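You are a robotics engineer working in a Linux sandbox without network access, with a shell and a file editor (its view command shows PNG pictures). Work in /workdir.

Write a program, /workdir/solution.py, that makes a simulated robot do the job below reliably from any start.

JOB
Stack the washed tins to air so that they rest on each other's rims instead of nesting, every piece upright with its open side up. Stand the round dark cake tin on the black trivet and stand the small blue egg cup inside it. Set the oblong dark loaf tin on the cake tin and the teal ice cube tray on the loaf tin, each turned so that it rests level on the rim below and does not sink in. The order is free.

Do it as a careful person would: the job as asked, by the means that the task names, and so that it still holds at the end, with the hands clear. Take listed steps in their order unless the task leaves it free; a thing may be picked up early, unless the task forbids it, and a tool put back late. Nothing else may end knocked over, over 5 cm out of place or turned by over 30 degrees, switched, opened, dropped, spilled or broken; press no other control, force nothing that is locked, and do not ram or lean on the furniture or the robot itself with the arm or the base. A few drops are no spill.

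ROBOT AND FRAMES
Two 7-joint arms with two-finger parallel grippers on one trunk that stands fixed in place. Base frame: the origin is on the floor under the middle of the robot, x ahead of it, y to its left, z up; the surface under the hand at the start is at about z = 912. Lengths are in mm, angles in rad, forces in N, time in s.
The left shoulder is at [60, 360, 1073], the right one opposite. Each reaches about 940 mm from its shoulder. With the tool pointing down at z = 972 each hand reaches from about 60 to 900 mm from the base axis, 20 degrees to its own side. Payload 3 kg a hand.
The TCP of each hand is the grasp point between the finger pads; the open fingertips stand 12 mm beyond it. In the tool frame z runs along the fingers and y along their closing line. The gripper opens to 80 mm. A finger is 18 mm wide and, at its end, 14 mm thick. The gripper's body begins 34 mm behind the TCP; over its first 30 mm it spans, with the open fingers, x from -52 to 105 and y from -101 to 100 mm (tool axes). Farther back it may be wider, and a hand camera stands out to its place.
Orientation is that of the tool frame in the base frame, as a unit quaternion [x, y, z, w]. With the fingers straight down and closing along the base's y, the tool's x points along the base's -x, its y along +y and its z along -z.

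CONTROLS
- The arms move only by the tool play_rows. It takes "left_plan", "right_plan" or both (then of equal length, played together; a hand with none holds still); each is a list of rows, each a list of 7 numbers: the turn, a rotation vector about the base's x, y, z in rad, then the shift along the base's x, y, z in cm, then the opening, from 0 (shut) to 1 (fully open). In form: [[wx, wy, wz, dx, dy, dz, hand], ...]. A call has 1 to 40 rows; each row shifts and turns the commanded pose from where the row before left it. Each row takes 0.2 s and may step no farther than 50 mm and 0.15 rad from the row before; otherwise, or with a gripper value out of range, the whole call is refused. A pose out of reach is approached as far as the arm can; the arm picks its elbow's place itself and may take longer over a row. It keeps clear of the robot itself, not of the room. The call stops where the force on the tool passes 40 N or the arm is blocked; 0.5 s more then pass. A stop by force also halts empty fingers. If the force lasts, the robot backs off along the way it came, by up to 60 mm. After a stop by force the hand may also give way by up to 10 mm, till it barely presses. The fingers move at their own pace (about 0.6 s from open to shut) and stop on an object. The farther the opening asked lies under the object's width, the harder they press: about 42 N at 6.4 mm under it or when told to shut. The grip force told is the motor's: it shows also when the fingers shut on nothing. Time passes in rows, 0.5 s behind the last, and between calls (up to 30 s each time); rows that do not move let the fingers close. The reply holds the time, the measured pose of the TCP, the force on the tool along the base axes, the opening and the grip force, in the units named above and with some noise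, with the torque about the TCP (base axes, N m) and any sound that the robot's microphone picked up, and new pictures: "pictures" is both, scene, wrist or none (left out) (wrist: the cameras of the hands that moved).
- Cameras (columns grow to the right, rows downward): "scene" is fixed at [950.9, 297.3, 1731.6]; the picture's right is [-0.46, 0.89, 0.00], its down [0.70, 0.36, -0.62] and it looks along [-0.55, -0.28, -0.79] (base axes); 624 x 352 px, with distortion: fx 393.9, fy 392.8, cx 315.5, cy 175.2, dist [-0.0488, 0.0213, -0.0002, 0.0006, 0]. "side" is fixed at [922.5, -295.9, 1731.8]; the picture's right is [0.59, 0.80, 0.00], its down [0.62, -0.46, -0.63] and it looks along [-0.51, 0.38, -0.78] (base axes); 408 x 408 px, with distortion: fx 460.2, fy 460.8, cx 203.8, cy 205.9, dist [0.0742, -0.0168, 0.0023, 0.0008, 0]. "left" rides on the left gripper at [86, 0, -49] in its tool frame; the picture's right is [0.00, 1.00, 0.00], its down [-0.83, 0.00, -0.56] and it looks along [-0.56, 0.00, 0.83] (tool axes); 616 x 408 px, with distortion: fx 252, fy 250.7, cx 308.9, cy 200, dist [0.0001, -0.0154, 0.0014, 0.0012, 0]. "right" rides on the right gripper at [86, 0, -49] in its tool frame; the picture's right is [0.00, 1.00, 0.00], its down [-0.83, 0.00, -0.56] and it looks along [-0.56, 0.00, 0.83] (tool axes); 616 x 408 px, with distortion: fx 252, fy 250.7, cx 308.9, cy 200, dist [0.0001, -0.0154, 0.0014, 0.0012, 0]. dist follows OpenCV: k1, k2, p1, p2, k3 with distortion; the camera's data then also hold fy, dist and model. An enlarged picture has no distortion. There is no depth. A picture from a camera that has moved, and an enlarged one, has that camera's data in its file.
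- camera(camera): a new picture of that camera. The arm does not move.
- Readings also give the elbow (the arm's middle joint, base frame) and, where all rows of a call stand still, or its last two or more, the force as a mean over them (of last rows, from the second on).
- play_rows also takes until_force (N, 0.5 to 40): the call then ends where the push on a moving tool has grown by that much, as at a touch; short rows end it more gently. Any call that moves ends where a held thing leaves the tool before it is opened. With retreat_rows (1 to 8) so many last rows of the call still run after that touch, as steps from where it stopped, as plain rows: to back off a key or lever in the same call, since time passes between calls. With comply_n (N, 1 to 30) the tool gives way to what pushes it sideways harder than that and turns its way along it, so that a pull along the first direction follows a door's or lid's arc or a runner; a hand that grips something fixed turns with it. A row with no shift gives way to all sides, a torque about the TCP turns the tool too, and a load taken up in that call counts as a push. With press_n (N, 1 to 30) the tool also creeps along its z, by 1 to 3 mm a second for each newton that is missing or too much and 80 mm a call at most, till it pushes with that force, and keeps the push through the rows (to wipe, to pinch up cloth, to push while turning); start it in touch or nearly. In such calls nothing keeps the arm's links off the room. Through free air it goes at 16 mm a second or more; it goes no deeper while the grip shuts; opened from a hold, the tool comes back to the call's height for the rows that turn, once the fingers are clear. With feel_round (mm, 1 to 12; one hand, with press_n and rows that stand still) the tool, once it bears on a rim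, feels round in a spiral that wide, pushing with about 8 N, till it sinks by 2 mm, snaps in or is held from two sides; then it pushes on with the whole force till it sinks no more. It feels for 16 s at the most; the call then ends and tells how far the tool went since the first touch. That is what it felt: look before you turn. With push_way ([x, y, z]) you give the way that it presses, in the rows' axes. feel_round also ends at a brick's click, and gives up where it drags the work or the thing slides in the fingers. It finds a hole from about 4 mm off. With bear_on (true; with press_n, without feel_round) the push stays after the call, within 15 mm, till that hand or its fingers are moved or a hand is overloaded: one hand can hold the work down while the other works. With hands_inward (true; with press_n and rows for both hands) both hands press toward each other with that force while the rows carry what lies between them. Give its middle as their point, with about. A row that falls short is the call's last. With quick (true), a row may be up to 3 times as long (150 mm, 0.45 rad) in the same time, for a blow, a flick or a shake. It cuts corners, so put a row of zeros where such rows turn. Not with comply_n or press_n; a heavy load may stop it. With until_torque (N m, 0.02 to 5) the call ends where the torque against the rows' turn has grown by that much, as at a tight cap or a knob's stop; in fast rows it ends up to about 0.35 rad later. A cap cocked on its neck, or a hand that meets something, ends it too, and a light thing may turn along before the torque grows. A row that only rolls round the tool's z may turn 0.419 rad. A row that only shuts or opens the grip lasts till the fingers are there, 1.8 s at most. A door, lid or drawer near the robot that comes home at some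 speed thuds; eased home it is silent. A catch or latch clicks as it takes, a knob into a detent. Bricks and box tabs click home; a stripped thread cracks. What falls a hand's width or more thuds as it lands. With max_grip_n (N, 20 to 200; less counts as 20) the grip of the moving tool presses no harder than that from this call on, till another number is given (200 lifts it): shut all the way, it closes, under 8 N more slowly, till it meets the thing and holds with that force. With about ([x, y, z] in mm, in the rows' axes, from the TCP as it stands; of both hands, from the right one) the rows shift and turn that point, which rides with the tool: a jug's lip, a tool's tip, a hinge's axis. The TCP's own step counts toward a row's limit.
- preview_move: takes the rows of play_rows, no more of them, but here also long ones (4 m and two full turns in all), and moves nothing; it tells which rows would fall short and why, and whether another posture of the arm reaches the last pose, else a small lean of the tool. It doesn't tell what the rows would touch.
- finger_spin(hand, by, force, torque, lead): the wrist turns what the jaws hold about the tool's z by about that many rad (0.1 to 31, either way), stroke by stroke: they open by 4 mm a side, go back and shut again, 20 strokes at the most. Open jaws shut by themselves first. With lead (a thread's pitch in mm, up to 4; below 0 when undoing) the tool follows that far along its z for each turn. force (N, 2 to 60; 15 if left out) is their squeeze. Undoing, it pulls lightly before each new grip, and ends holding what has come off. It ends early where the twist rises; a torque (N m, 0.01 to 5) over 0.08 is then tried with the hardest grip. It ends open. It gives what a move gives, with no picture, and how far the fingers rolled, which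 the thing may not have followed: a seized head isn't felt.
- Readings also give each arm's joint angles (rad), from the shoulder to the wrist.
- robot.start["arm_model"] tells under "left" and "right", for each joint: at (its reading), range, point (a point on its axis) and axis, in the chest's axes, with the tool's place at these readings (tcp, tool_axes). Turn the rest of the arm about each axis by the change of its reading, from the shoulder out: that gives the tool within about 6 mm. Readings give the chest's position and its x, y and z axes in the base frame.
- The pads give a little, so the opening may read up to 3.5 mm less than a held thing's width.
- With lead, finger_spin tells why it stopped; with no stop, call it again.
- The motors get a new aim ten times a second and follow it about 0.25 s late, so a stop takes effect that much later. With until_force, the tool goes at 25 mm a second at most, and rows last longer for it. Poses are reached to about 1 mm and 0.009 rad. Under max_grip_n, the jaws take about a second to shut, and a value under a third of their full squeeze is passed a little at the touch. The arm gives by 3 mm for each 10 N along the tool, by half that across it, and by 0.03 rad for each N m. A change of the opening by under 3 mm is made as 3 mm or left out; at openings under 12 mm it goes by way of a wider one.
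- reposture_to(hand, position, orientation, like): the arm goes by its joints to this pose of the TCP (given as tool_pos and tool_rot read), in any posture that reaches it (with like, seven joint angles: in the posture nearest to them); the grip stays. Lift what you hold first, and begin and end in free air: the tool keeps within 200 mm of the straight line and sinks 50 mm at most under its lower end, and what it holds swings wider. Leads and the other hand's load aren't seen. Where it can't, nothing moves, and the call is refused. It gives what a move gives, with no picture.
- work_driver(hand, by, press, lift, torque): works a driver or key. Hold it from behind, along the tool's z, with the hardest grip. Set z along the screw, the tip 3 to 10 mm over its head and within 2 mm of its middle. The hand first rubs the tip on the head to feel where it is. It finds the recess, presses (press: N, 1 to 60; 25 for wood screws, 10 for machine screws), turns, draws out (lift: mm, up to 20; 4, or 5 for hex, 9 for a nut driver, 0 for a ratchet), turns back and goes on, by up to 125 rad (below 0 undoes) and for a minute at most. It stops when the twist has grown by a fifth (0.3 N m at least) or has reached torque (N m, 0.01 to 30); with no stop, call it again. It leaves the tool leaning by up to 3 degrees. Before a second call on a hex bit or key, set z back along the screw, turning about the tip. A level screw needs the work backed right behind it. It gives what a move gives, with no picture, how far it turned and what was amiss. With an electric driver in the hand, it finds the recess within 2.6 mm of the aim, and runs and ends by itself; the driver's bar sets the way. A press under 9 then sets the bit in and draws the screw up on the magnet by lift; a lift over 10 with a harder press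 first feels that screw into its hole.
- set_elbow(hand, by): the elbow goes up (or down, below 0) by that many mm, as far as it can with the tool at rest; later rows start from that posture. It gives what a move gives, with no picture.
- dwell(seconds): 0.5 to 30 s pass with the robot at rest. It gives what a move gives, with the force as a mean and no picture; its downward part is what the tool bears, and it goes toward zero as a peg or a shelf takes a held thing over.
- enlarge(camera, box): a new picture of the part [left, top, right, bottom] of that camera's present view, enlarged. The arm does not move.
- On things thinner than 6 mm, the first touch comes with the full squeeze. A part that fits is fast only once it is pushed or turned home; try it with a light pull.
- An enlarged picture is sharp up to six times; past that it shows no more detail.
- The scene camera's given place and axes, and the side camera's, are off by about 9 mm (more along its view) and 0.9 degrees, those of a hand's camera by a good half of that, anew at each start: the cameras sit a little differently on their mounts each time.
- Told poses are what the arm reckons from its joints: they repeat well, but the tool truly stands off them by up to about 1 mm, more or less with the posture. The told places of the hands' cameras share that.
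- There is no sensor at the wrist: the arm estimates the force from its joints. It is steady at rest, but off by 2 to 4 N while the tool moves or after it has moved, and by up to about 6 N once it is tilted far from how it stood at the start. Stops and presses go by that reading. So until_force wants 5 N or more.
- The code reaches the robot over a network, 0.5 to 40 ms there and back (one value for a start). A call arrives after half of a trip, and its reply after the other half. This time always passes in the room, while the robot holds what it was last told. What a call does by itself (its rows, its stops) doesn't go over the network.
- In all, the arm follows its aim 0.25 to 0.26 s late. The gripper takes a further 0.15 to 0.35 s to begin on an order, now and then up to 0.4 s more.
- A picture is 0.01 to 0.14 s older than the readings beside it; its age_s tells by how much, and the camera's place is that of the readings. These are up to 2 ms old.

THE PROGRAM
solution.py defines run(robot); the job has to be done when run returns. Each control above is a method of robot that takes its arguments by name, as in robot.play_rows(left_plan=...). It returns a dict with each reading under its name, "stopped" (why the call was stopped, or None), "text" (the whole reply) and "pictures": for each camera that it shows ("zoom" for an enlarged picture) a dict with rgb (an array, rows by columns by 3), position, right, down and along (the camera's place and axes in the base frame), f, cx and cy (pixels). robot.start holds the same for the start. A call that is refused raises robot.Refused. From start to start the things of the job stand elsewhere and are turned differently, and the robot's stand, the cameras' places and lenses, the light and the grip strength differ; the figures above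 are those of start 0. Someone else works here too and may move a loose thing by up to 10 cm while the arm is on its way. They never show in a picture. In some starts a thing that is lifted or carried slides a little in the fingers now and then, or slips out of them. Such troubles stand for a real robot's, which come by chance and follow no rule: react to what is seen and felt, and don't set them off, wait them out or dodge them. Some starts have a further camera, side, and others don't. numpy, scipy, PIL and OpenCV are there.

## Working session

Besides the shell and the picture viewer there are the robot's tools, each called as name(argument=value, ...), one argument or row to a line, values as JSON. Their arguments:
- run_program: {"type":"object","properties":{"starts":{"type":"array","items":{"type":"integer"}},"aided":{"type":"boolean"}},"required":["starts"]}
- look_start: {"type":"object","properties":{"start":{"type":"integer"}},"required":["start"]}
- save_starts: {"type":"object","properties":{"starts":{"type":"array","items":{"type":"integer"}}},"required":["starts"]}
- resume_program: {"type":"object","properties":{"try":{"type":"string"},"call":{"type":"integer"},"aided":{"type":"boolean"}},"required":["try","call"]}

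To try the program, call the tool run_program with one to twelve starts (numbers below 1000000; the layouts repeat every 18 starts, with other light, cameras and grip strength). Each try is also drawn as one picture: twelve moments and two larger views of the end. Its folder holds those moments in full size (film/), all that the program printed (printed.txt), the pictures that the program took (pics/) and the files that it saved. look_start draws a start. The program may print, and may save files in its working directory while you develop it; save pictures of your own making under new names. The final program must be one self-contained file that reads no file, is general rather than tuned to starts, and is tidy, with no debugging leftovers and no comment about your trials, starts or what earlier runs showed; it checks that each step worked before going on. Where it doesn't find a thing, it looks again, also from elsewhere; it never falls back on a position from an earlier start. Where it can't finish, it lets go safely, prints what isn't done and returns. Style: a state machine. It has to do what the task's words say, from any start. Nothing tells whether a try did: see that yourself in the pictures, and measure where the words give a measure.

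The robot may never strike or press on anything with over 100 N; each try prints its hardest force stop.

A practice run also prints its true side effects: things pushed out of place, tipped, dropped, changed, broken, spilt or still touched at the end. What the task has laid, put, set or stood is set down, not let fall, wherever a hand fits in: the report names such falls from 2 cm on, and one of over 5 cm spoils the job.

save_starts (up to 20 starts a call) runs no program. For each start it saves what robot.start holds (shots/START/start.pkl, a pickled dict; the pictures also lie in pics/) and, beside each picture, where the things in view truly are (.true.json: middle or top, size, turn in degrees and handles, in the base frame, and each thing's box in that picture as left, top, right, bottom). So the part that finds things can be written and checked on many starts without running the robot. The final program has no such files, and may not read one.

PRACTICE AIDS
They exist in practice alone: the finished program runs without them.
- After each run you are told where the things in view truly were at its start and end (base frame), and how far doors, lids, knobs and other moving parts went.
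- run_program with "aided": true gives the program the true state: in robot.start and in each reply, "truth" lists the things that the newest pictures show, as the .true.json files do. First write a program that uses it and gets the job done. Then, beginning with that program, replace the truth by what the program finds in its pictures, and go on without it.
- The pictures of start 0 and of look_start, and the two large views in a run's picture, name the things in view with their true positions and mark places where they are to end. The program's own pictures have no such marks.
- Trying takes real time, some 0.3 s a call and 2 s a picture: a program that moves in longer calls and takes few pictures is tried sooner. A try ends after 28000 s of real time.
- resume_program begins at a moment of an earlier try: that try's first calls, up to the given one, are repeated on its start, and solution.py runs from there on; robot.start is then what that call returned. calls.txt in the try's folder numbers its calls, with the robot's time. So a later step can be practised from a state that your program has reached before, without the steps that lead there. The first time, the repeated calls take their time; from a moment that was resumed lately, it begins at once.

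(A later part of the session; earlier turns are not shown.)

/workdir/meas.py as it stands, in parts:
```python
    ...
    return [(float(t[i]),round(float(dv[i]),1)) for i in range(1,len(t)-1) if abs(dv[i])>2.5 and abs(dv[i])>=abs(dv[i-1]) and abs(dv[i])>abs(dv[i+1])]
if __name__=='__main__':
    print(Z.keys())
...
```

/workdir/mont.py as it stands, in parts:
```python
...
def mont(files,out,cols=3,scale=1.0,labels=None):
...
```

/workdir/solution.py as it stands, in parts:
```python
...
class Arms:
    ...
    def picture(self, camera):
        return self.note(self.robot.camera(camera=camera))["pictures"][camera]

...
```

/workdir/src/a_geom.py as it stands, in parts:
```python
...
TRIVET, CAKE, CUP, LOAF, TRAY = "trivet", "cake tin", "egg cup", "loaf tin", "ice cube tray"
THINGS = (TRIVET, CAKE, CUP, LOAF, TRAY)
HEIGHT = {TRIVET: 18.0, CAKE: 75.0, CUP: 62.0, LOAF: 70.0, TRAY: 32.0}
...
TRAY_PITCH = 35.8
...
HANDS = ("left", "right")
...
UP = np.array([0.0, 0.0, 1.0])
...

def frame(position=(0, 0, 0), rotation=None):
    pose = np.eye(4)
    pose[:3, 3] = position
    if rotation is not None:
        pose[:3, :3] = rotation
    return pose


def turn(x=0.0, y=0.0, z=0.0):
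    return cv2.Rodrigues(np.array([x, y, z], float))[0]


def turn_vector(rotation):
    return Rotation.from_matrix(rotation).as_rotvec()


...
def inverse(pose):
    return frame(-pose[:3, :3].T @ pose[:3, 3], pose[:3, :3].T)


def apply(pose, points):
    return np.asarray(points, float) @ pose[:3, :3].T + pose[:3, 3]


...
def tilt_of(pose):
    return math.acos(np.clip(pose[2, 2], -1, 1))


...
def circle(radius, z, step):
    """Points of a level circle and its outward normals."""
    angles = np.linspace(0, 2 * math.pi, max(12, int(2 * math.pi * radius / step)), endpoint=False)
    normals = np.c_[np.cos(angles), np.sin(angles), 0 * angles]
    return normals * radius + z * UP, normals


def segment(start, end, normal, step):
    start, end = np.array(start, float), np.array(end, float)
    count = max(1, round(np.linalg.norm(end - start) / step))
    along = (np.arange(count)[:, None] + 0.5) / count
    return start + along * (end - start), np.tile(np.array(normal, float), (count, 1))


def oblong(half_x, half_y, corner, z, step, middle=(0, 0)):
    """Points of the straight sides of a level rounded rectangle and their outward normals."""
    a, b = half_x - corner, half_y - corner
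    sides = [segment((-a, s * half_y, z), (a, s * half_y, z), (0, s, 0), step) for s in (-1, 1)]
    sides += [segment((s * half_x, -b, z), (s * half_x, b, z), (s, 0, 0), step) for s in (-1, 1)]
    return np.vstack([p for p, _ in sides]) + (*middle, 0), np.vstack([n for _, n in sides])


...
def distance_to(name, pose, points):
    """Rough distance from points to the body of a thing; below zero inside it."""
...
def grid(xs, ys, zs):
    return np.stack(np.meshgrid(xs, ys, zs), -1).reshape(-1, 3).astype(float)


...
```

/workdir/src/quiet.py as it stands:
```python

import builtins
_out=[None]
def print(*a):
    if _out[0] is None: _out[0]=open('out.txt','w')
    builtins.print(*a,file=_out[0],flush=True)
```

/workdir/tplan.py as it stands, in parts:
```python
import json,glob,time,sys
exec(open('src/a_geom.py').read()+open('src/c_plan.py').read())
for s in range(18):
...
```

```bash
cd /workdir; for s in 3 5 8; do echo == $s; head -14 runs/004_start$s/out.txt | cut -c1-230; done; for s in 1 2 4 6 9 10 14; do echo == $s; grep -A3 '!!' runs/004_start$s/out.txt | grep -v '^left_\|^--' | cut -c1-230; done
```

```text
== 3
cake tin left cost 0.5 g [-26.  96.  53.] gc 0.0 twist -1.54->-1.43 stretch 332 501 goal yaw 14 cpu 0.8
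  hover left t 23.0 tcp [404.6, 146.8, 1026.1] w 35.6 F [-0.4, 0.4, -0.1] | true [430.0, 50.0, 949.0] 0.0 tilt 0 inhand [ -0.3 100.1  77. ]  []
  grip left t 27.7 tcp [404.6, 145.8, 965.6] w 3.1 F [0.1, -0.4, 0.2] | true [422.0, 50.0, 949.0] -5.0 tilt 0 inhand [-7.9 97.  16.6]  []
  over left t 31.0 tcp [590.5, 135.7, 998.6] w 3.1 F [0.4, -0.2, -3.9] | true [631.0, 48.0, 980.0] 10.0 tilt 1 inhand [-8.4 96.3 18. ]  []
  set left t 32.8 tcp [591.0, 136.8, 983.6] w 3.1 F [0.0, -0.4, -2.0] | true [633.0, 49.0, 968.0] 11.0 tilt 0 inhand [-8.  96.9 16.4] STOP stopped in row 6 (left hand):  []
  left left t 35.5 tcp [590.3, 136.2, 1045.8] w 30.2 F [-0.3, -0.1, -1.3] | true [633.0, 48.0, 967.0] 11.0 tilt 0 inhand [-7.2 97.6 78.9]  []
egg cup right cost 2.1 g [ 0.  0. 51.] gc 0.9 twist 0.22->0.28 stretch 252 643 goal yaw 8 cpu 1.0
  hover right t 41.9 tcp [363.9, -320.0, 1023.9] w 80.1 F [0.1, -1.4, -0.7] | true [360.0, -330.0, 943.0] -21.0 tilt 0 inhand [-3.2 -0.2 81.5]  []
  grip right t 47.1 tcp [359.9, -330.4, 962.6] w 48.4 F [-0.4, -2.2, 0.5] | true [360.0, -330.0, 943.0] -21.0 tilt 0 inhand [-3.8  0.1 19.2]  []
  over right t 48.9 tcp [359.7, -329.6, 1056.7] w 15.1 F [0.3, -0.8, -2.0] | true [349.0, -325.0, 943.0] -20.0 tilt 0 inhand [-20.1  11.8 111.9] STOP stopped in row 5 (right hand): the held thing left the tool; the commanded pose 
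  !! LOST taken
  lost right t 51.9 tcp [359.0, -329.7, 1180.1] w 79.5 F [-0.2, -0.4, 0.1] | true [349.0, -325.0, 943.0] -20.0 tilt 0 inhand [-41.8  11.5 233.4]  []
egg cup left cost 2.2 g [ 0.  0. 49.] gc -0.0 twist -1.29->-1.44 stretch 662 576 goal yaw 8 cpu 1.3
  hover left t 59.3 tcp [364.3, -209.3, 1162.4] w 80.1 F [-0.1, 8.0, -1.4] | true [349.0, -325.0, 943.0] -20.0 tilt 0 inhand [-35.4 105.8 222.1]  []
== 5
cake tin right cost 0.6 g [  -0. -100.   53.] gc 0.0 twist -1.29->-1.43 stretch 460 628 goal yaw -14 cpu 0.6
  hover right t 18.3 tcp [529.4, -99.2, 1027.0] w 36.1 F [-1.0, -0.3, 1.1] | true [530.0, 0.0, 949.0] 0.0 tilt 0 inhand [-1.2 99.5 77.6]  []
  grip right t 22.8 tcp [529.9, -99.3, 964.5] w 3.0 F [-1.0, 0.1, 0.8] | true [530.0, -3.0, 949.0] 0.0 tilt 0 inhand [-0.2 96.3 15.5]  []
  !! MOVED trivet [740.   0. 912.] -> [811.   1. 912.] at over cake tin 26.0
  over right t 26.0 tcp [713.9, -96.3, 998.4] w 3.0 F [0.0, 0.6, -3.6] | true [739.0, -4.0, 969.0] -15.0 tilt 1 inhand [ 0.1 95.7 29.3]  []
  set right t 27.3 tcp [714.2, -96.4, 994.7] w 3.0 F [-0.4, -0.1, -2.0] | true [739.0, -3.0, 968.0] -15.0 tilt 0 inhand [ 0.4 96.3 27.7] STOP stopped in row 3 (right hand): []
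  left right t 30.1 tcp [714.2, -96.6, 1057.0] w 30.0 F [0.5, 0.6, -2.3] | true [740.0, -3.0, 967.0] -15.0 tilt 0 inhand [-0.7 96.4 90.8]  []
egg cup right cost 2.0 g [ 0.  0. 49.] gc -0.0 twist -1.08->-1.18 stretch 646 652 goal yaw 49 cpu 2.7
  hover right t 37.8 tcp [779.4, -465.9, 1023.5] w 80.2 F [-0.2, 0.0, 0.1] | true [780.0, -466.0, 943.0] 20.0 tilt 0 inhand [-0.2  0.3 80.5]  []
  grip right t 42.9 tcp [779.8, -465.4, 960.1] w 46.4 F [-0.4, -0.1, 1.5] | true [780.0, -466.0, 943.0] 20.0 tilt 0 inhand [-0.5 -0.3 17.1]  []
  over right t 48.5 tcp [706.2, -21.3, 1069.6] w 46.4 F [0.3, -0.1, -0.8] | true [707.0, -21.0, 1052.0] 50.0 tilt 1 inhand [-0.9  0.2 17.6]  []
  set right t 51.9 tcp [706.1, -21.2, 982.0] w 46.4 F [-0.7, 1.5, 0.2] | true [707.0, -21.0, 965.0] 50.0 tilt 0 inhand [-0.9  0.1 17. ] STOP stopped in row 6 (right hand): []
  left right t 54.6 tcp [706.5, -21.7, 1043.0] w 68.0 F [-0.7, 0.2, -0.1] | true [707.0, -21.0, 965.0] 50.0 tilt 0 inhand [-0.6  0.7 78. ]  []
loaf tin left cost 1.8 g [ -0. -53.  48.] gc 0.0 twist 1.18->0.05 stretch 505 650 goal yaw -75 cpu 0.1
== 8
cake tin left cost 0.5 g [  0. 100.  53.] gc 0.0 twist 1.21->1.09 stretch 438 634 goal yaw 0 cpu 0.4
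  hover left t 18.1 tcp [530.7, 148.9, 1026.9] w 36.6 F [0.9, 0.6, 0.7] | true [530.0, 50.0, 949.0] 0.0 tilt 0 inhand [  0.9 -99.1  77.7]  []
  grip left t 23.0 tcp [529.0, 148.9, 964.1] w 2.8 F [0.1, 0.3, 1.0] | true [530.0, 52.0, 949.0] 0.0 tilt 0 inhand [ -1.1 -96.9  15.3]  []
  !! MOVED trivet [740.  50. 912.] -> [917.  53. 912.] at over cake tin 25.8
  over left t 25.8 tcp [738.9, 150.2, 998.6] w 5.6 F [-2.4, -0.8, 0.1] | true [729.0, 57.0, 961.0] -4.0 tilt 7 inhand [  9.2 -93.5  37.1]  []
  !! MOVED trivet [918.  53. 912.] -> [925.  54. 912.] at set cake tin 27.7
  set left t 27.7 tcp [740.3, 149.4, 975.4] w 3.4 F [-2.1, -0.1, 0.7] | true [736.0, 53.0, 950.0] -1.0 tilt 0 inhand [  4.3 -96.1  26.3]  []
  left left t 30.5 tcp [740.6, 149.6, 1036.8] w 30.4 F [0.4, 0.2, -0.9] | true [736.0, 53.0, 949.0] -1.0 tilt 0 inhand [  5.5 -96.2  88.2]  []
egg cup right cost 3.2 g [ 0.  0. 49.] gc -0.0 twist -0.87->-0.99 stretch 512 673 goal yaw -40 cpu 1.4
  hover right t 38.5 tcp [648.2, -415.3, 1023.7] w 80.0 F [0.6, -0.3, -1.5] | true [649.0, -415.0, 943.0] -70.0 tilt 0 inhand [-0.7  0.3 80.7]  []
  grip right t 43.8 tcp [649.1, -415.2, 961.2] w 48.0 F [-0.4, 0.4, -0.6] | true [649.0, -415.0, 943.0] -70.0 tilt 0 inhand [ 0.1  0.1 18.2]  []
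  over right t 49.2 tcp [703.3, 34.2, 1052.4] w 48.0 F [-0.3, -2.3, -2.0] | true [703.0, 35.0, 1034.0] -40.0 tilt 0 inhand [ 0.1  1.  18.4]  []
  set right t 52.5 tcp [702.7, 35.4, 965.2] w 48.0 F [-0.2, 1.0, -1.1] | true [702.0, 35.0, 947.0] -40.0 tilt 0 inhand [ 0.8 -0.1 18.2] STOP stopped in row 6 (right hand): []
  left right t 55.3 tcp [702.6, 35.1, 1026.9] w 68.2 F [-1.2, -1.4, -0.6] | true [702.0, 35.0, 947.0] -40.0 tilt 0 inhand [ 0.6  0.1 79.9]  []
== 1
  !! MOVED cake tin [530. 100. 912.] -> [511. 123. 912.] at hover cake tin 22.2
  hover left t 22.2 tcp [480.0, 185.3, 1028.8] w 36.3 F [-0.4, 0.8, 1.9] | true [511.0, 123.0, 949.0] 0.0 tilt 0 inhand [-4.3 69.3 79.9]  []
  hover left t 23.0 tcp [461.4, 209.2, 1026.3] w 36.3 F [-1.7, 0.3, 1.2] | true [511.0, 123.0, 949.0] 0.0 tilt 0 inhand [-0.1 99.2 77.7]  []
  grip left t 27.8 tcp [461.4, 208.5, 965.6] w 4.5 F [-1.4, -0.3, 1.4] | true [510.0, 125.0, 949.0] 0.0 tilt 0 inhand [ 0.4 96.6 16.6]  []
== 2
== 4
  !! MOVED ice cube tray [ 580. -140.  912.] -> [ 639. -198.  912.] at down ice cube tray 92.4
  down left t 92.4 tcp [544.2, -140.2, 956.0] w 26.9 F [-0.2, 0.3, -0.8] | true [639.0, -198.0, 928.0] -3.0 tilt 0 inhand [-94.5 -58.1  28.4] STOP stopped in row 11 (left hand): the force on the tool changed by as much as was aske
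  grip left t 93.8 tcp [544.1, -140.2, 956.2] w 0.0 F [-0.2, 0.2, -1.1] | true [639.0, -197.0, 928.0] -3.0 tilt 0 inhand [-94.6 -57.1  28.6]  []
  over left t 98.8 tcp [730.5, 86.6, 1113.2] w 0.0 F [-1.1, -1.2, -0.7] | true [639.0, -197.0, 928.0] -3.0 tilt 0 inhand [-245.6 -167.9  186. ]  []
  !! LOST taken
  lost left t 101.3 tcp [731.0, 86.0, 1180.2] w 26.9 F [-0.9, 0.5, -0.3] | true [639.0, -197.0, 928.0] -3.0 tilt 0 inhand [-244.2 -169.5  252.6]  []
ice cube tray left cost 7.9 g [-72.   0.  23.] gc 4.8 twist 1.56->-0.14 stretch 666 656 goal yaw -73 cpu 0.2
  hover left t 106.1 tcp [566.9, -193.4, 996.9] w 26.9 F [-0.3, -0.1, 0.1] | true [639.0, -197.0, 928.0] -3.0 tilt 0 inhand [-72.5   0.2  68.6]  []
== 6
  !! LOST taken
  lost left t 53.0 tcp [740.6, 102.5, 1179.9] w 80.1 F [2.7, 1.1, -2.5] | true [467.0, -329.0, 943.0] -71.0 tilt 0 inhand [-514.9  205.4   99.4]  []
egg cup left cost 6.3 g [ 0.  0. 52.] gc 1.4 twist -1.73->-1.33 stretch 671 616 goal yaw -11 cpu 1.3
  hover left t 57.6 tcp [551.1, -176.2, 1160.5] w 80.1 F [4.6, 1.2, -1.1] | true [467.0, -329.0, 943.0] -71.0 tilt 0 inhand [-127.4  160.4  189.1]  []
  !! LOST taken
  lost left t 64.4 tcp [549.3, -178.9, 1156.6] w 79.5 F [3.4, 1.5, -1.3] | true [467.0, -329.0, 943.0] -71.0 tilt 0 inhand [-122.   156.8  188.3]  []
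loaf tin left cost 0.3 g [ 0. 53. 48.] gc 0.0 twist 0.61->0.34 stretch 472 626 goal yaw 127 cpu 0.0
  hover left t 72.2 tcp [606.3, 264.7, 1019.4] w 38.1 F [0.6, -0.1, 0.4] | true [631.0, 323.0, 947.0] 158.0 tilt 0 inhand [-1.  53.7 79.8]  []
== 9
== 10
== 14
  !! MOVED cake tin [480.  50. 912.] -> [457. 104. 912.] at hover cake tin 17.9
  hover left t 17.9 tcp [480.2, 149.0, 1027.1] w 36.3 F [0.2, -0.3, -1.3] | true [457.0, 104.0, 949.0] 1.0 tilt 0 inhand [ 22.9 -44.8  78.3]  []
  hover left t 18.8 tcp [456.4, 203.8, 1026.8] w 36.3 F [-0.6, -1.5, 0.5] | true [457.0, 104.0, 949.0] 1.0 tilt 0 inhand [ -1.  -99.3  78.4]  []
  grip left t 23.3 tcp [456.9, 203.4, 965.1] w 3.0 F [0.9, -1.9, -0.2] | true [456.0, 107.0, 949.0] 1.0 tilt 0 inhand [  1.8 -96.4  15.7]  []
```

```bash
cd /workdir
cat > src/b_vision.py <<'E'


# ---------------------------------------------------------------- pictures

def outline(*parts):
    """Joins (points, outward normals, sign) parts; sign is +1 where the picture tends to brighten outward."""
    return (np.vstack([p for (p, _), _ in parts]), np.vstack([n for (_, n), _ in parts]),
            np.concatenate([np.full(len(p), float(sign)) for (p, _), sign in parts]))


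def trivet_bars():
    for middle in np.arange(-3, 4) * 20.0:
        half = math.sqrt(80 ** 2 - (abs(middle) + 4) ** 2) - 6
        for side in (-1, 1):
            y = middle + side * 3.7
            yield segment((-half, y, 17.5), (half, y, 17.5), (0, side, 0), 16), -1


EDGES = {
    TRIVET: outline((circle(88.5, 17, 10), -0.3), (circle(79.5, 17.5, 10), 1), *trivet_bars()),
    CAKE: outline((circle(104.5, 73.5, 6), -0.5), (circle(96.5, 74.5, 6), 0.5)),
    CUP: outline((circle(23.0, 61.5, 4), -1)),
    LOAF: outline((oblong(124.5, 64.5, 12, 68.5, 7), -0.5), (oblong(116.5, 56.5, 6, 69.5, 7), 0.5)),
    TRAY: outline((oblong(134.5, 52.5, 10, 31.5, 10), -1),
                  *[(oblong(14.5, 19.0, 3, 32, 13, (row * TRAY_PITCH, side * 22.5)), 1)
                    for row in range(-3, 4) for side in (-1, 1)]),
}
EDGE_CONTRAST = 0.022


class View:
    """One picture with its camera. `mounts` holds each camera's correction and is shared by all views."""

    def __init__(self, camera, picture, mounts, tool=None, opening=None):
        self.camera, self.mounts = camera, mounts
        self.told = frame(picture["position"], np.c_[picture["right"], picture["down"], picture["along"]])
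        self.focal = np.array([picture["f"], picture.get("fy", picture["f"])])
        self.middle = np.array([picture["cx"], picture["cy"]])
        self.dist = np.array(picture.get("dist", np.zeros(5)), float)
        rgb = np.asarray(picture["rgb"], np.float32)
        self.size = np.array(rgb.shape[1::-1])
        self.light = cv2.GaussianBlur(np.log(rgb.mean(2) + 12), (0, 0), 0.7)
        self.colour = np.log(cv2.GaussianBlur(rgb, (0, 0), 1.0) + 12)
        self.free = np.ones(rgb.shape[:2], np.float32)
        if tool is not None:
            self.mask_fingers(tool, opening)

    @property
    def pose(self):
        return self.told @ self.mounts.get(self.camera, np.eye(4))

    def project(self, points, pose=None):
        """Pixels of base-frame points; far outside the picture for points behind the lens."""
        local = apply(inverse(self.pose if pose is None else pose), points)
        ahead = local[..., 2] > 0.45 * np.hypot(local[..., 0], local[..., 1]) + 5
        x, y = (np.where(ahead, local[..., k], 1.0) / np.where(ahead, local[..., 2], 0.45) for k in (0, 1))
        k1, k2, p1, p2, k3 = self.dist
        r2 = x * x + y * y
        radial = 1 + r2 * (k1 + r2 * (k2 + r2 * k3))
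        u = x * radial + 2 * p1 * x * y + p2 * (r2 + 2 * x * x)
        v = y * radial + 2 * p2 * x * y + p1 * (r2 + 2 * y * y)
        return np.where(ahead[..., None], np.stack([u, v], -1) * self.focal + self.middle, -1e3)

    def rays(self, pixels):
        """Unit directions of pixels in the camera's own axes."""
        matrix = np.array([[self.focal[0], 0, self.middle[0]], [0, self.focal[1], self.middle[1]], [0, 0, 1]])
        flat = cv2.undistortPoints(np.asarray(pixels, float).reshape(-1, 1, 2), matrix, self.dist)[:, 0]
        rays = np.c_[flat, np.ones(len(flat))]
        return rays / np.linalg.norm(rays, axis=1, keepdims=True)

    def mask_fingers(self, tool, opening):
        for side in (-1, 1):
            for part in (((-2, 16), (15, -12)), ((4, 22), (-7, -18)), ((8, 32), (-15, -36))):
                corners = grid((-13, 13), side * (opening / 2 + np.array(part[0])), part[1])
                hull = cv2.convexHull(np.int32(self.project(apply(tool, corners), self.told)))
                cv2.fillConvexPoly(self.free, hull, 0.0)
        self.free = cv2.erode(self.free, np.ones((21, 21), np.uint8))
        self.free[:3], self.free[-3:], self.free[:, :3], self.free[:, -3:] = 0, 0, 0, 0

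    @staticmethod
    def sample(image, pixels, border=cv2.BORDER_CONSTANT):
        flat = np.asarray(pixels, np.float32).reshape(-1, 2)
        count = len(flat)
        padded = np.vstack([flat, np.zeros((-count % 1024, 2), np.float32)]).reshape(-1, 1024, 2)
        values = cv2.remap(image, padded, None, cv2.INTER_LINEAR, borderMode=border)
        return values.reshape(-1, *image.shape[2:])[:count].reshape(*np.shape(pixels)[:-1], *image.shape[2:])

    def sees(self, points, others):
        """Which points are in the picture and not hidden by the fingers or by the (name, pose) others."""
        seen = self.sample(self.free, self.project(points)) > 0.99
        way = self.pose[:3, 3] - points
        length = np.linalg.norm(way, axis=1)
        steps = np.minimum(np.arange(6.0, 260.0, 3.5), length[:, None])
        trail = (points[:, None] + (way / length[:, None])[:, None] * steps[..., None]).reshape(-1, 3)
        for name, pose in others:
            if pose[2, 3] + HEIGHT[name] + 130 * math.sin(tilt_of(pose)) > points[:, 2].min():
                seen &= distance_to(name, pose, trail).reshape(steps.shape).min(1) > 1.0
        return seen

    def across(self, points, normals, up):
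        """Pixels of edge points, and the unit picture directions across the edge, pointing outward."""
        pixels = self.project(points)
        along = self.project(points + np.cross(up, normals)) - pixels
        across = np.stack([along[..., 1], -along[..., 0]], -1)
        across /= np.linalg.norm(across, axis=-1, keepdims=True) + 1e-9
        outward = ((self.project(points + normals) - pixels) * across).sum(-1)
        return pixels, across * np.where(outward < 0, -1, 1)[..., None], np.abs(outward)

    def slopes(self, pixels, across, span):
        """Brightness slope across each edge point, for offsets from -span to span pixels in half steps."""
        offsets = np.arange(-span - 1, span + 1.1, 0.5)
        along = np.stack([-across[:, 1], across[:, 0]], -1)
        patch = (pixels[:, None, None] + across[:, None, None] * offsets[:, None, None]
                 + along[:, None, None] * np.arange(-3.0, 3.1, 1.5)[:, None])
        profile = self.sample(self.light, patch, cv2.BORDER_REPLICATE).mean(2)
        return offsets[2:-2], (profile[:, 3:-1] - profile[:, 1:-3])


def edge_strength(slope, sign):
    """0 to 1: how much a brightness slope looks like an edge of this sign."""
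    strength = slope ** 2 / (slope ** 2 + EDGE_CONTRAST ** 2)
    return strength * np.where(slope * sign < 0, 1 - np.abs(sign), 1.0)


def edge_offsets(view, name, pose, seen, width):
    """For the seen edge points of a thing: pixels, directions across, the offset of the nearby picture edge
    and the trust in it. `width` is how many pixels off an edge may lie."""
    points, normals, signs = (part[seen] for part in EDGES[name])
    pixels, across, _ = view.across(apply(pose, points), normals @ pose[:3, :3].T, pose[:3, 2])
    offsets, slope = view.slopes(pixels, across, math.ceil(2.5 * width + 1))
    size = np.abs(slope)
    left, mid, right = size[:, :-2], size[:, 1:-1], size[:, 2:]
    peak = (mid > left) & (mid >= right)
    place = offsets[1:-1] + 0.25 * (right - left) / np.maximum(2 * mid - left - right, 1e-6)
    place = np.where(peak, place, 0.0)
    weight = peak * edge_strength(slope[:, 1:-1], signs[:, None]) * np.exp(-0.5 * (place / width) ** 2)
    rank = weight * mid ** 0.5
    best = rank.argmax(1)
    rows = np.arange(len(best))
    return pixels, across, place[rows, best], weight[rows, best]


def nudged(pose, change, about):
    """The pose shifted by change[:3] and turned by change[3:] (base axes) about a point of its own."""
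    rotation = turn(*change[3:]) @ pose[:3, :3]
    return frame(apply(pose, about) + change[:3] - rotation @ about, rotation)
E
cat > dev.py <<'E'
import pickle,glob,sys,time,math,numpy as np,cv2,mont
def load(*files):
    g={}
    exec(''.join(open('src/'+f).read() for f in files),g); return g
def tpose(G,t):
    return G['upright']([t['centre'][0],t['centre'][1],t['foot_top_z'][0]],math.radians(t['yaw']))
def mkview(G,e,mounts):
    c=e['cam']
    return G['View'](c,e['pic'],mounts,*((e['tools'][c],e['widths'][c]) if c in e['tools'] else ()))
def draw(G,v,rgb,poses,scale=2,gamma=0.7):
    im=cv2.resize(((rgb[...,::-1]/255.)**gamma*255).astype(np.uint8),None,fx=scale,fy=scale,interpolation=cv2.INTER_CUBIC)
    m=cv2.resize(v.free,None,fx=scale,fy=scale)<0.5; im[m]=im[m]*0.7+np.array([0,0,50])
    for n,p in poses.items():
        P=G['apply'](p,G['EDGES'][n][0]); s=v.sees(P,[(a,b) for a,b in poses.items() if a!=n])
        for (u,w),ok in zip((v.project(P)+0.5)*scale-0.5,s):
            if abs(u)<5000 and abs(w)<5000: cv2.circle(im,(int(round(u)),int(round(w))),1,(0,255,255) if ok else (255,0,255),-1)
    return im
E
cat > truecal.py <<'E'
# mount calibration from truth + residual per edge group
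from dev import *
G=load('a_geom.py','b_vision.py'); globals().update({k:v for k,v in G.items() if not k.startswith('__')})
def truecal(L,stats=None):
    mounts={}
    E=[e for e in L if e['tag'].split()[0] in('survey0','survey1','survey2','hover','left','end')]
    V=[(e,mkview(G,e,mounts),{n:tpose(G,t) for n,t in e['truth'].items() if n in THINGS and t['tilt']==0}) for e in E]
    for cam in HANDS:
        mounts[cam]=np.eye(4)
        for it,width in enumerate((4,4,3,3,2,2,1.5,1.2,1,1,1)):
            A=[];b=[];W=[]
            for e,v,poses in V:
                if v.camera!=cam: continue
                if it<4 and not e['tag'].startswith('survey'): continue
                for n,p in poses.items():
                    P=apply(p,EDGES[n][0]); seen=v.sees(P,[(a,q) for a,q in poses.items() if a!=n])
                    if seen.sum()<5: continue
                    px,ac,off,w=edge_offsets(v,n,p,seen,width); P=P[seen]
                    J=np.stack([((v.project(P,v.pose@frame(d[:3],turn(*d[3:])))-px)*ac).sum(1) for d in np.diag([.1,.1,.1,.001,.001,.001])],1)
                    dist=np.linalg.norm(P-v.pose[:3,3],axis=1); w=w*np.clip(dist/250,0,1)**2
                    A.append(J);b.append(off);W.append(w)
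                    if it==10 and stats is not None:
                        px,ac,off,w=edge_offsets(v,n,p,seen,2.0)
                        k=v.across(P,EDGES[n][1][seen]@p[:3,:3].T,UP)[2]
                        _,sl=v.slopes(px+ac*off[:,None],ac,1)
                        facing=((v.pose[:3,3]-P)/dist[:,None]*(EDGES[n][1][seen]@p[:3,:3].T)).sum(1)
                        stats.setdefault(n,[]).append(np.c_[np.nonzero(seen)[0],off/k,w,sl[:,2],facing,k])
            A=np.vstack(A);b=np.concatenate(b);W=np.concatenate(W)
            d=np.linalg.solve((A.T*W)@A,(A.T*W)@b)*[.1,.1,.1,.001,.001,.001]
            mounts[cam]=mounts[cam]@frame(d[:3],turn(*d[3:]))
    return mounts,V
if __name__=='__main__':
    stats={};M={}
    for f in sorted(glob.glob('runs/004_start*/log.pkl')):
        L=pickle.load(open(f,'rb')); m,V=truecal(L,stats); M[f]=m
        print(f,[ (np.round(m[c][:3,3],1).tolist(),np.round(np.degrees(turn_vector(m[c][:3,:3])),2).tolist()) for c in HANDS])
    pickle.dump((M,stats),open('truecal.pkl','wb'))
    for n,s in stats.items():
        s=np.vstack(s); P,N,S=EDGES[n]; key=[(round(float(a),1),round(float(b),1)) for a,b in zip(P[:,2],S)]
        if n in(LOAF,TRAY): key=[k+(int(abs(a)>.5),) for k,a in zip(key,N[:,0])]
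        for k in sorted(set(key)):
            idx=np.array([x==k for x in key])[s[:,0].astype(int)]; out=[]
            for lo,hi in((-1,-.4),(-.4,0),(0,.4),(.4,1)):
                r=s[idx&(s[:,4]>lo)&(s[:,4]<=hi)&(s[:,5]>0.6)]; g=r[r[:,2]>0.3]
                out.append('%5.2f±%.2f w%.2f pos%.2f'%(np.median(g[:,1]),np.median(abs(g[:,1]-np.median(g[:,1]))),r[:,2].mean(),(g[:,3]>0).mean()) if len(g) else '-')
            print(n,k,' | '.join(out))
    ims=[draw(G,v,e['pic']['rgb'],p,1) for e,v,p in V if v.camera!='scene'][:12]; mont.mont(ims,'v/a.png',3)
E
time python3 truecal.py
```

```text
runs/004_start1/log.pkl [([-1.9, -0.5, -0.9], [-0.26, -0.53, 0.53]), ([-4.1, 3.0, -7.5], [0.01, -0.27, 0.32])]
runs/004_start10/log.pkl [([5.1, 0.3, -8.7], [0.06, -0.46, -0.07]), ([0.5, 0.3, 7.2], [-0.1, 0.31, 0.38])]
runs/004_start14/log.pkl [([-0.5, 0.4, 4.3], [-0.32, 0.11, 0.4]), ([3.6, -3.7, 1.0], [-0.04, 0.44, -0.35])]
runs/004_start2/log.pkl [([2.8, 0.6, -7.8], [-0.23, -0.09, 0.05]), ([3.3, 6.3, -5.2], [0.6, 0.02, 0.05])]
runs/004_start3/log.pkl [([2.0, -0.1, -6.8], [-0.38, 0.19, -0.23]), ([-1.9, -1.2, 6.0], [-0.43, -0.5, 0.17])]
runs/004_start4/log.pkl [([-0.4, -0.8, 3.7], [-0.31, -0.03, -0.26]), ([3.1, -3.3, -3.5], [0.36, -0.07, 0.21])]
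runs/004_start5/log.pkl [([0.7, -4.9, -0.6], [-0.11, 0.3, 0.0]), ([1.1, 2.2, 2.3], [-0.39, -0.38, 0.32])]
runs/004_start6/log.pkl [([-0.7, -2.5, -0.2], [-1.13, -0.85, -0.13]), ([0.7, 1.6, -11.7], [0.18, 0.23, 0.08])]
runs/004_start8/log.pkl [([2.0, 1.0, 2.0], [-0.51, 0.37, 0.07]), ([1.1, 1.6, 2.5], [-0.11, -0.25, 0.4])]
runs/004_start9/log.pkl [([-1.5, -0.2, 6.4], [0.04, -0.23, -0.34]), ([2.4, 6.3, 7.7], [0.25, -0.08, 0.0])]
cake tin (73.5, -0.5)  0.98±0.98 w0.56 pos0.36 |  0.41±0.55 w0.65 pos0.34 |  0.19±0.47 w0.70 pos0.19 |  0.42±0.60 w0.78 pos0.02
cake tin (74.5, 0.5) -1.35±1.02 w0.47 pos0.77 |  0.07±0.67 w0.72 pos0.99 |  2.34±1.02 w0.37 pos0.98 |  4.03±0.27 w0.23 pos0.99
trivet (17.0, -0.3)  1.48±0.63 w0.57 pos0.07 |  0.66±0.72 w0.69 pos0.05 |  0.83±0.51 w0.84 pos0.04 |  0.90±0.45 w0.83 pos0.00
trivet (17.5, -1.0)  0.54±0.55 w0.88 pos0.00 | -0.16±0.60 w0.70 pos0.00 |  0.79±0.54 w0.72 pos0.00 |  0.41±0.49 w0.89 pos0.00
trivet (17.5, 1.0)  0.83±0.65 w0.77 pos1.00 |  0.99±0.77 w0.58 pos1.00 |  1.30±0.53 w0.61 pos1.00 |  1.03±0.90 w0.71 pos1.00
egg cup (61.5, -1.0)  1.23±0.57 w0.57 pos0.00 |  1.11±0.78 w0.72 pos0.00 |  0.85±0.77 w0.77 pos0.00 |  0.39±0.77 w0.82 pos0.00
loaf tin (68.5, -0.5, 0)  0.56±0.60 w0.73 pos0.15 |  0.45±0.41 w0.85 pos0.01 |  0.76±0.47 w0.71 pos0.03 |  0.80±0.47 w0.75 pos0.00
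loaf tin (68.5, -0.5, 1)  0.25±0.62 w0.61 pos0.28 |  0.54±0.67 w0.74 pos0.23 |  0.64±0.52 w0.74 pos0.11 |  1.05±0.54 w0.53 pos0.03
loaf tin (69.5, 0.5, 0) -0.05±0.44 w0.83 pos0.99 |  0.20±0.32 w0.89 pos1.00 |  0.24±0.44 w0.79 pos0.99 |  0.46±0.64 w0.78 pos1.00
loaf tin (69.5, 0.5, 1)  0.05±0.45 w0.67 pos0.81 |  0.28±0.73 w0.68 pos0.94 | -0.02±0.34 w0.87 pos0.99 | -0.01±0.51 w0.56 pos1.00
ice cube tray (31.5, -1.0, 0) -0.06±0.53 w0.63 pos0.00 |  0.08±0.43 w0.89 pos0.00 |  0.37±0.39 w0.87 pos0.00 |  0.44±0.72 w0.79 pos0.00
ice cube tray (31.5, -1.0, 1)  0.67±0.80 w0.73 pos0.00 |  0.82±0.56 w0.80 pos0.00 |  0.92±0.57 w0.71 pos0.00 |  1.10±0.84 w0.83 pos0.00
ice cube tray (32.0, 1.0, 0) -0.27±0.51 w0.73 pos1.00 | -0.43±0.43 w0.84 pos1.00 | -0.18±0.47 w0.84 pos1.00 | -0.11±0.71 w0.81 pos1.00
ice cube tray (32.0, 1.0, 1) -0.73±0.94 w0.69 pos1.00 | -0.83±1.09 w0.74 pos1.00 | -0.23±1.01 w0.78 pos1.00 |  0.08±0.71 w0.76 pos1.00
real	1m33.201s
user	1m31.244s
sys	0m1.591s
```

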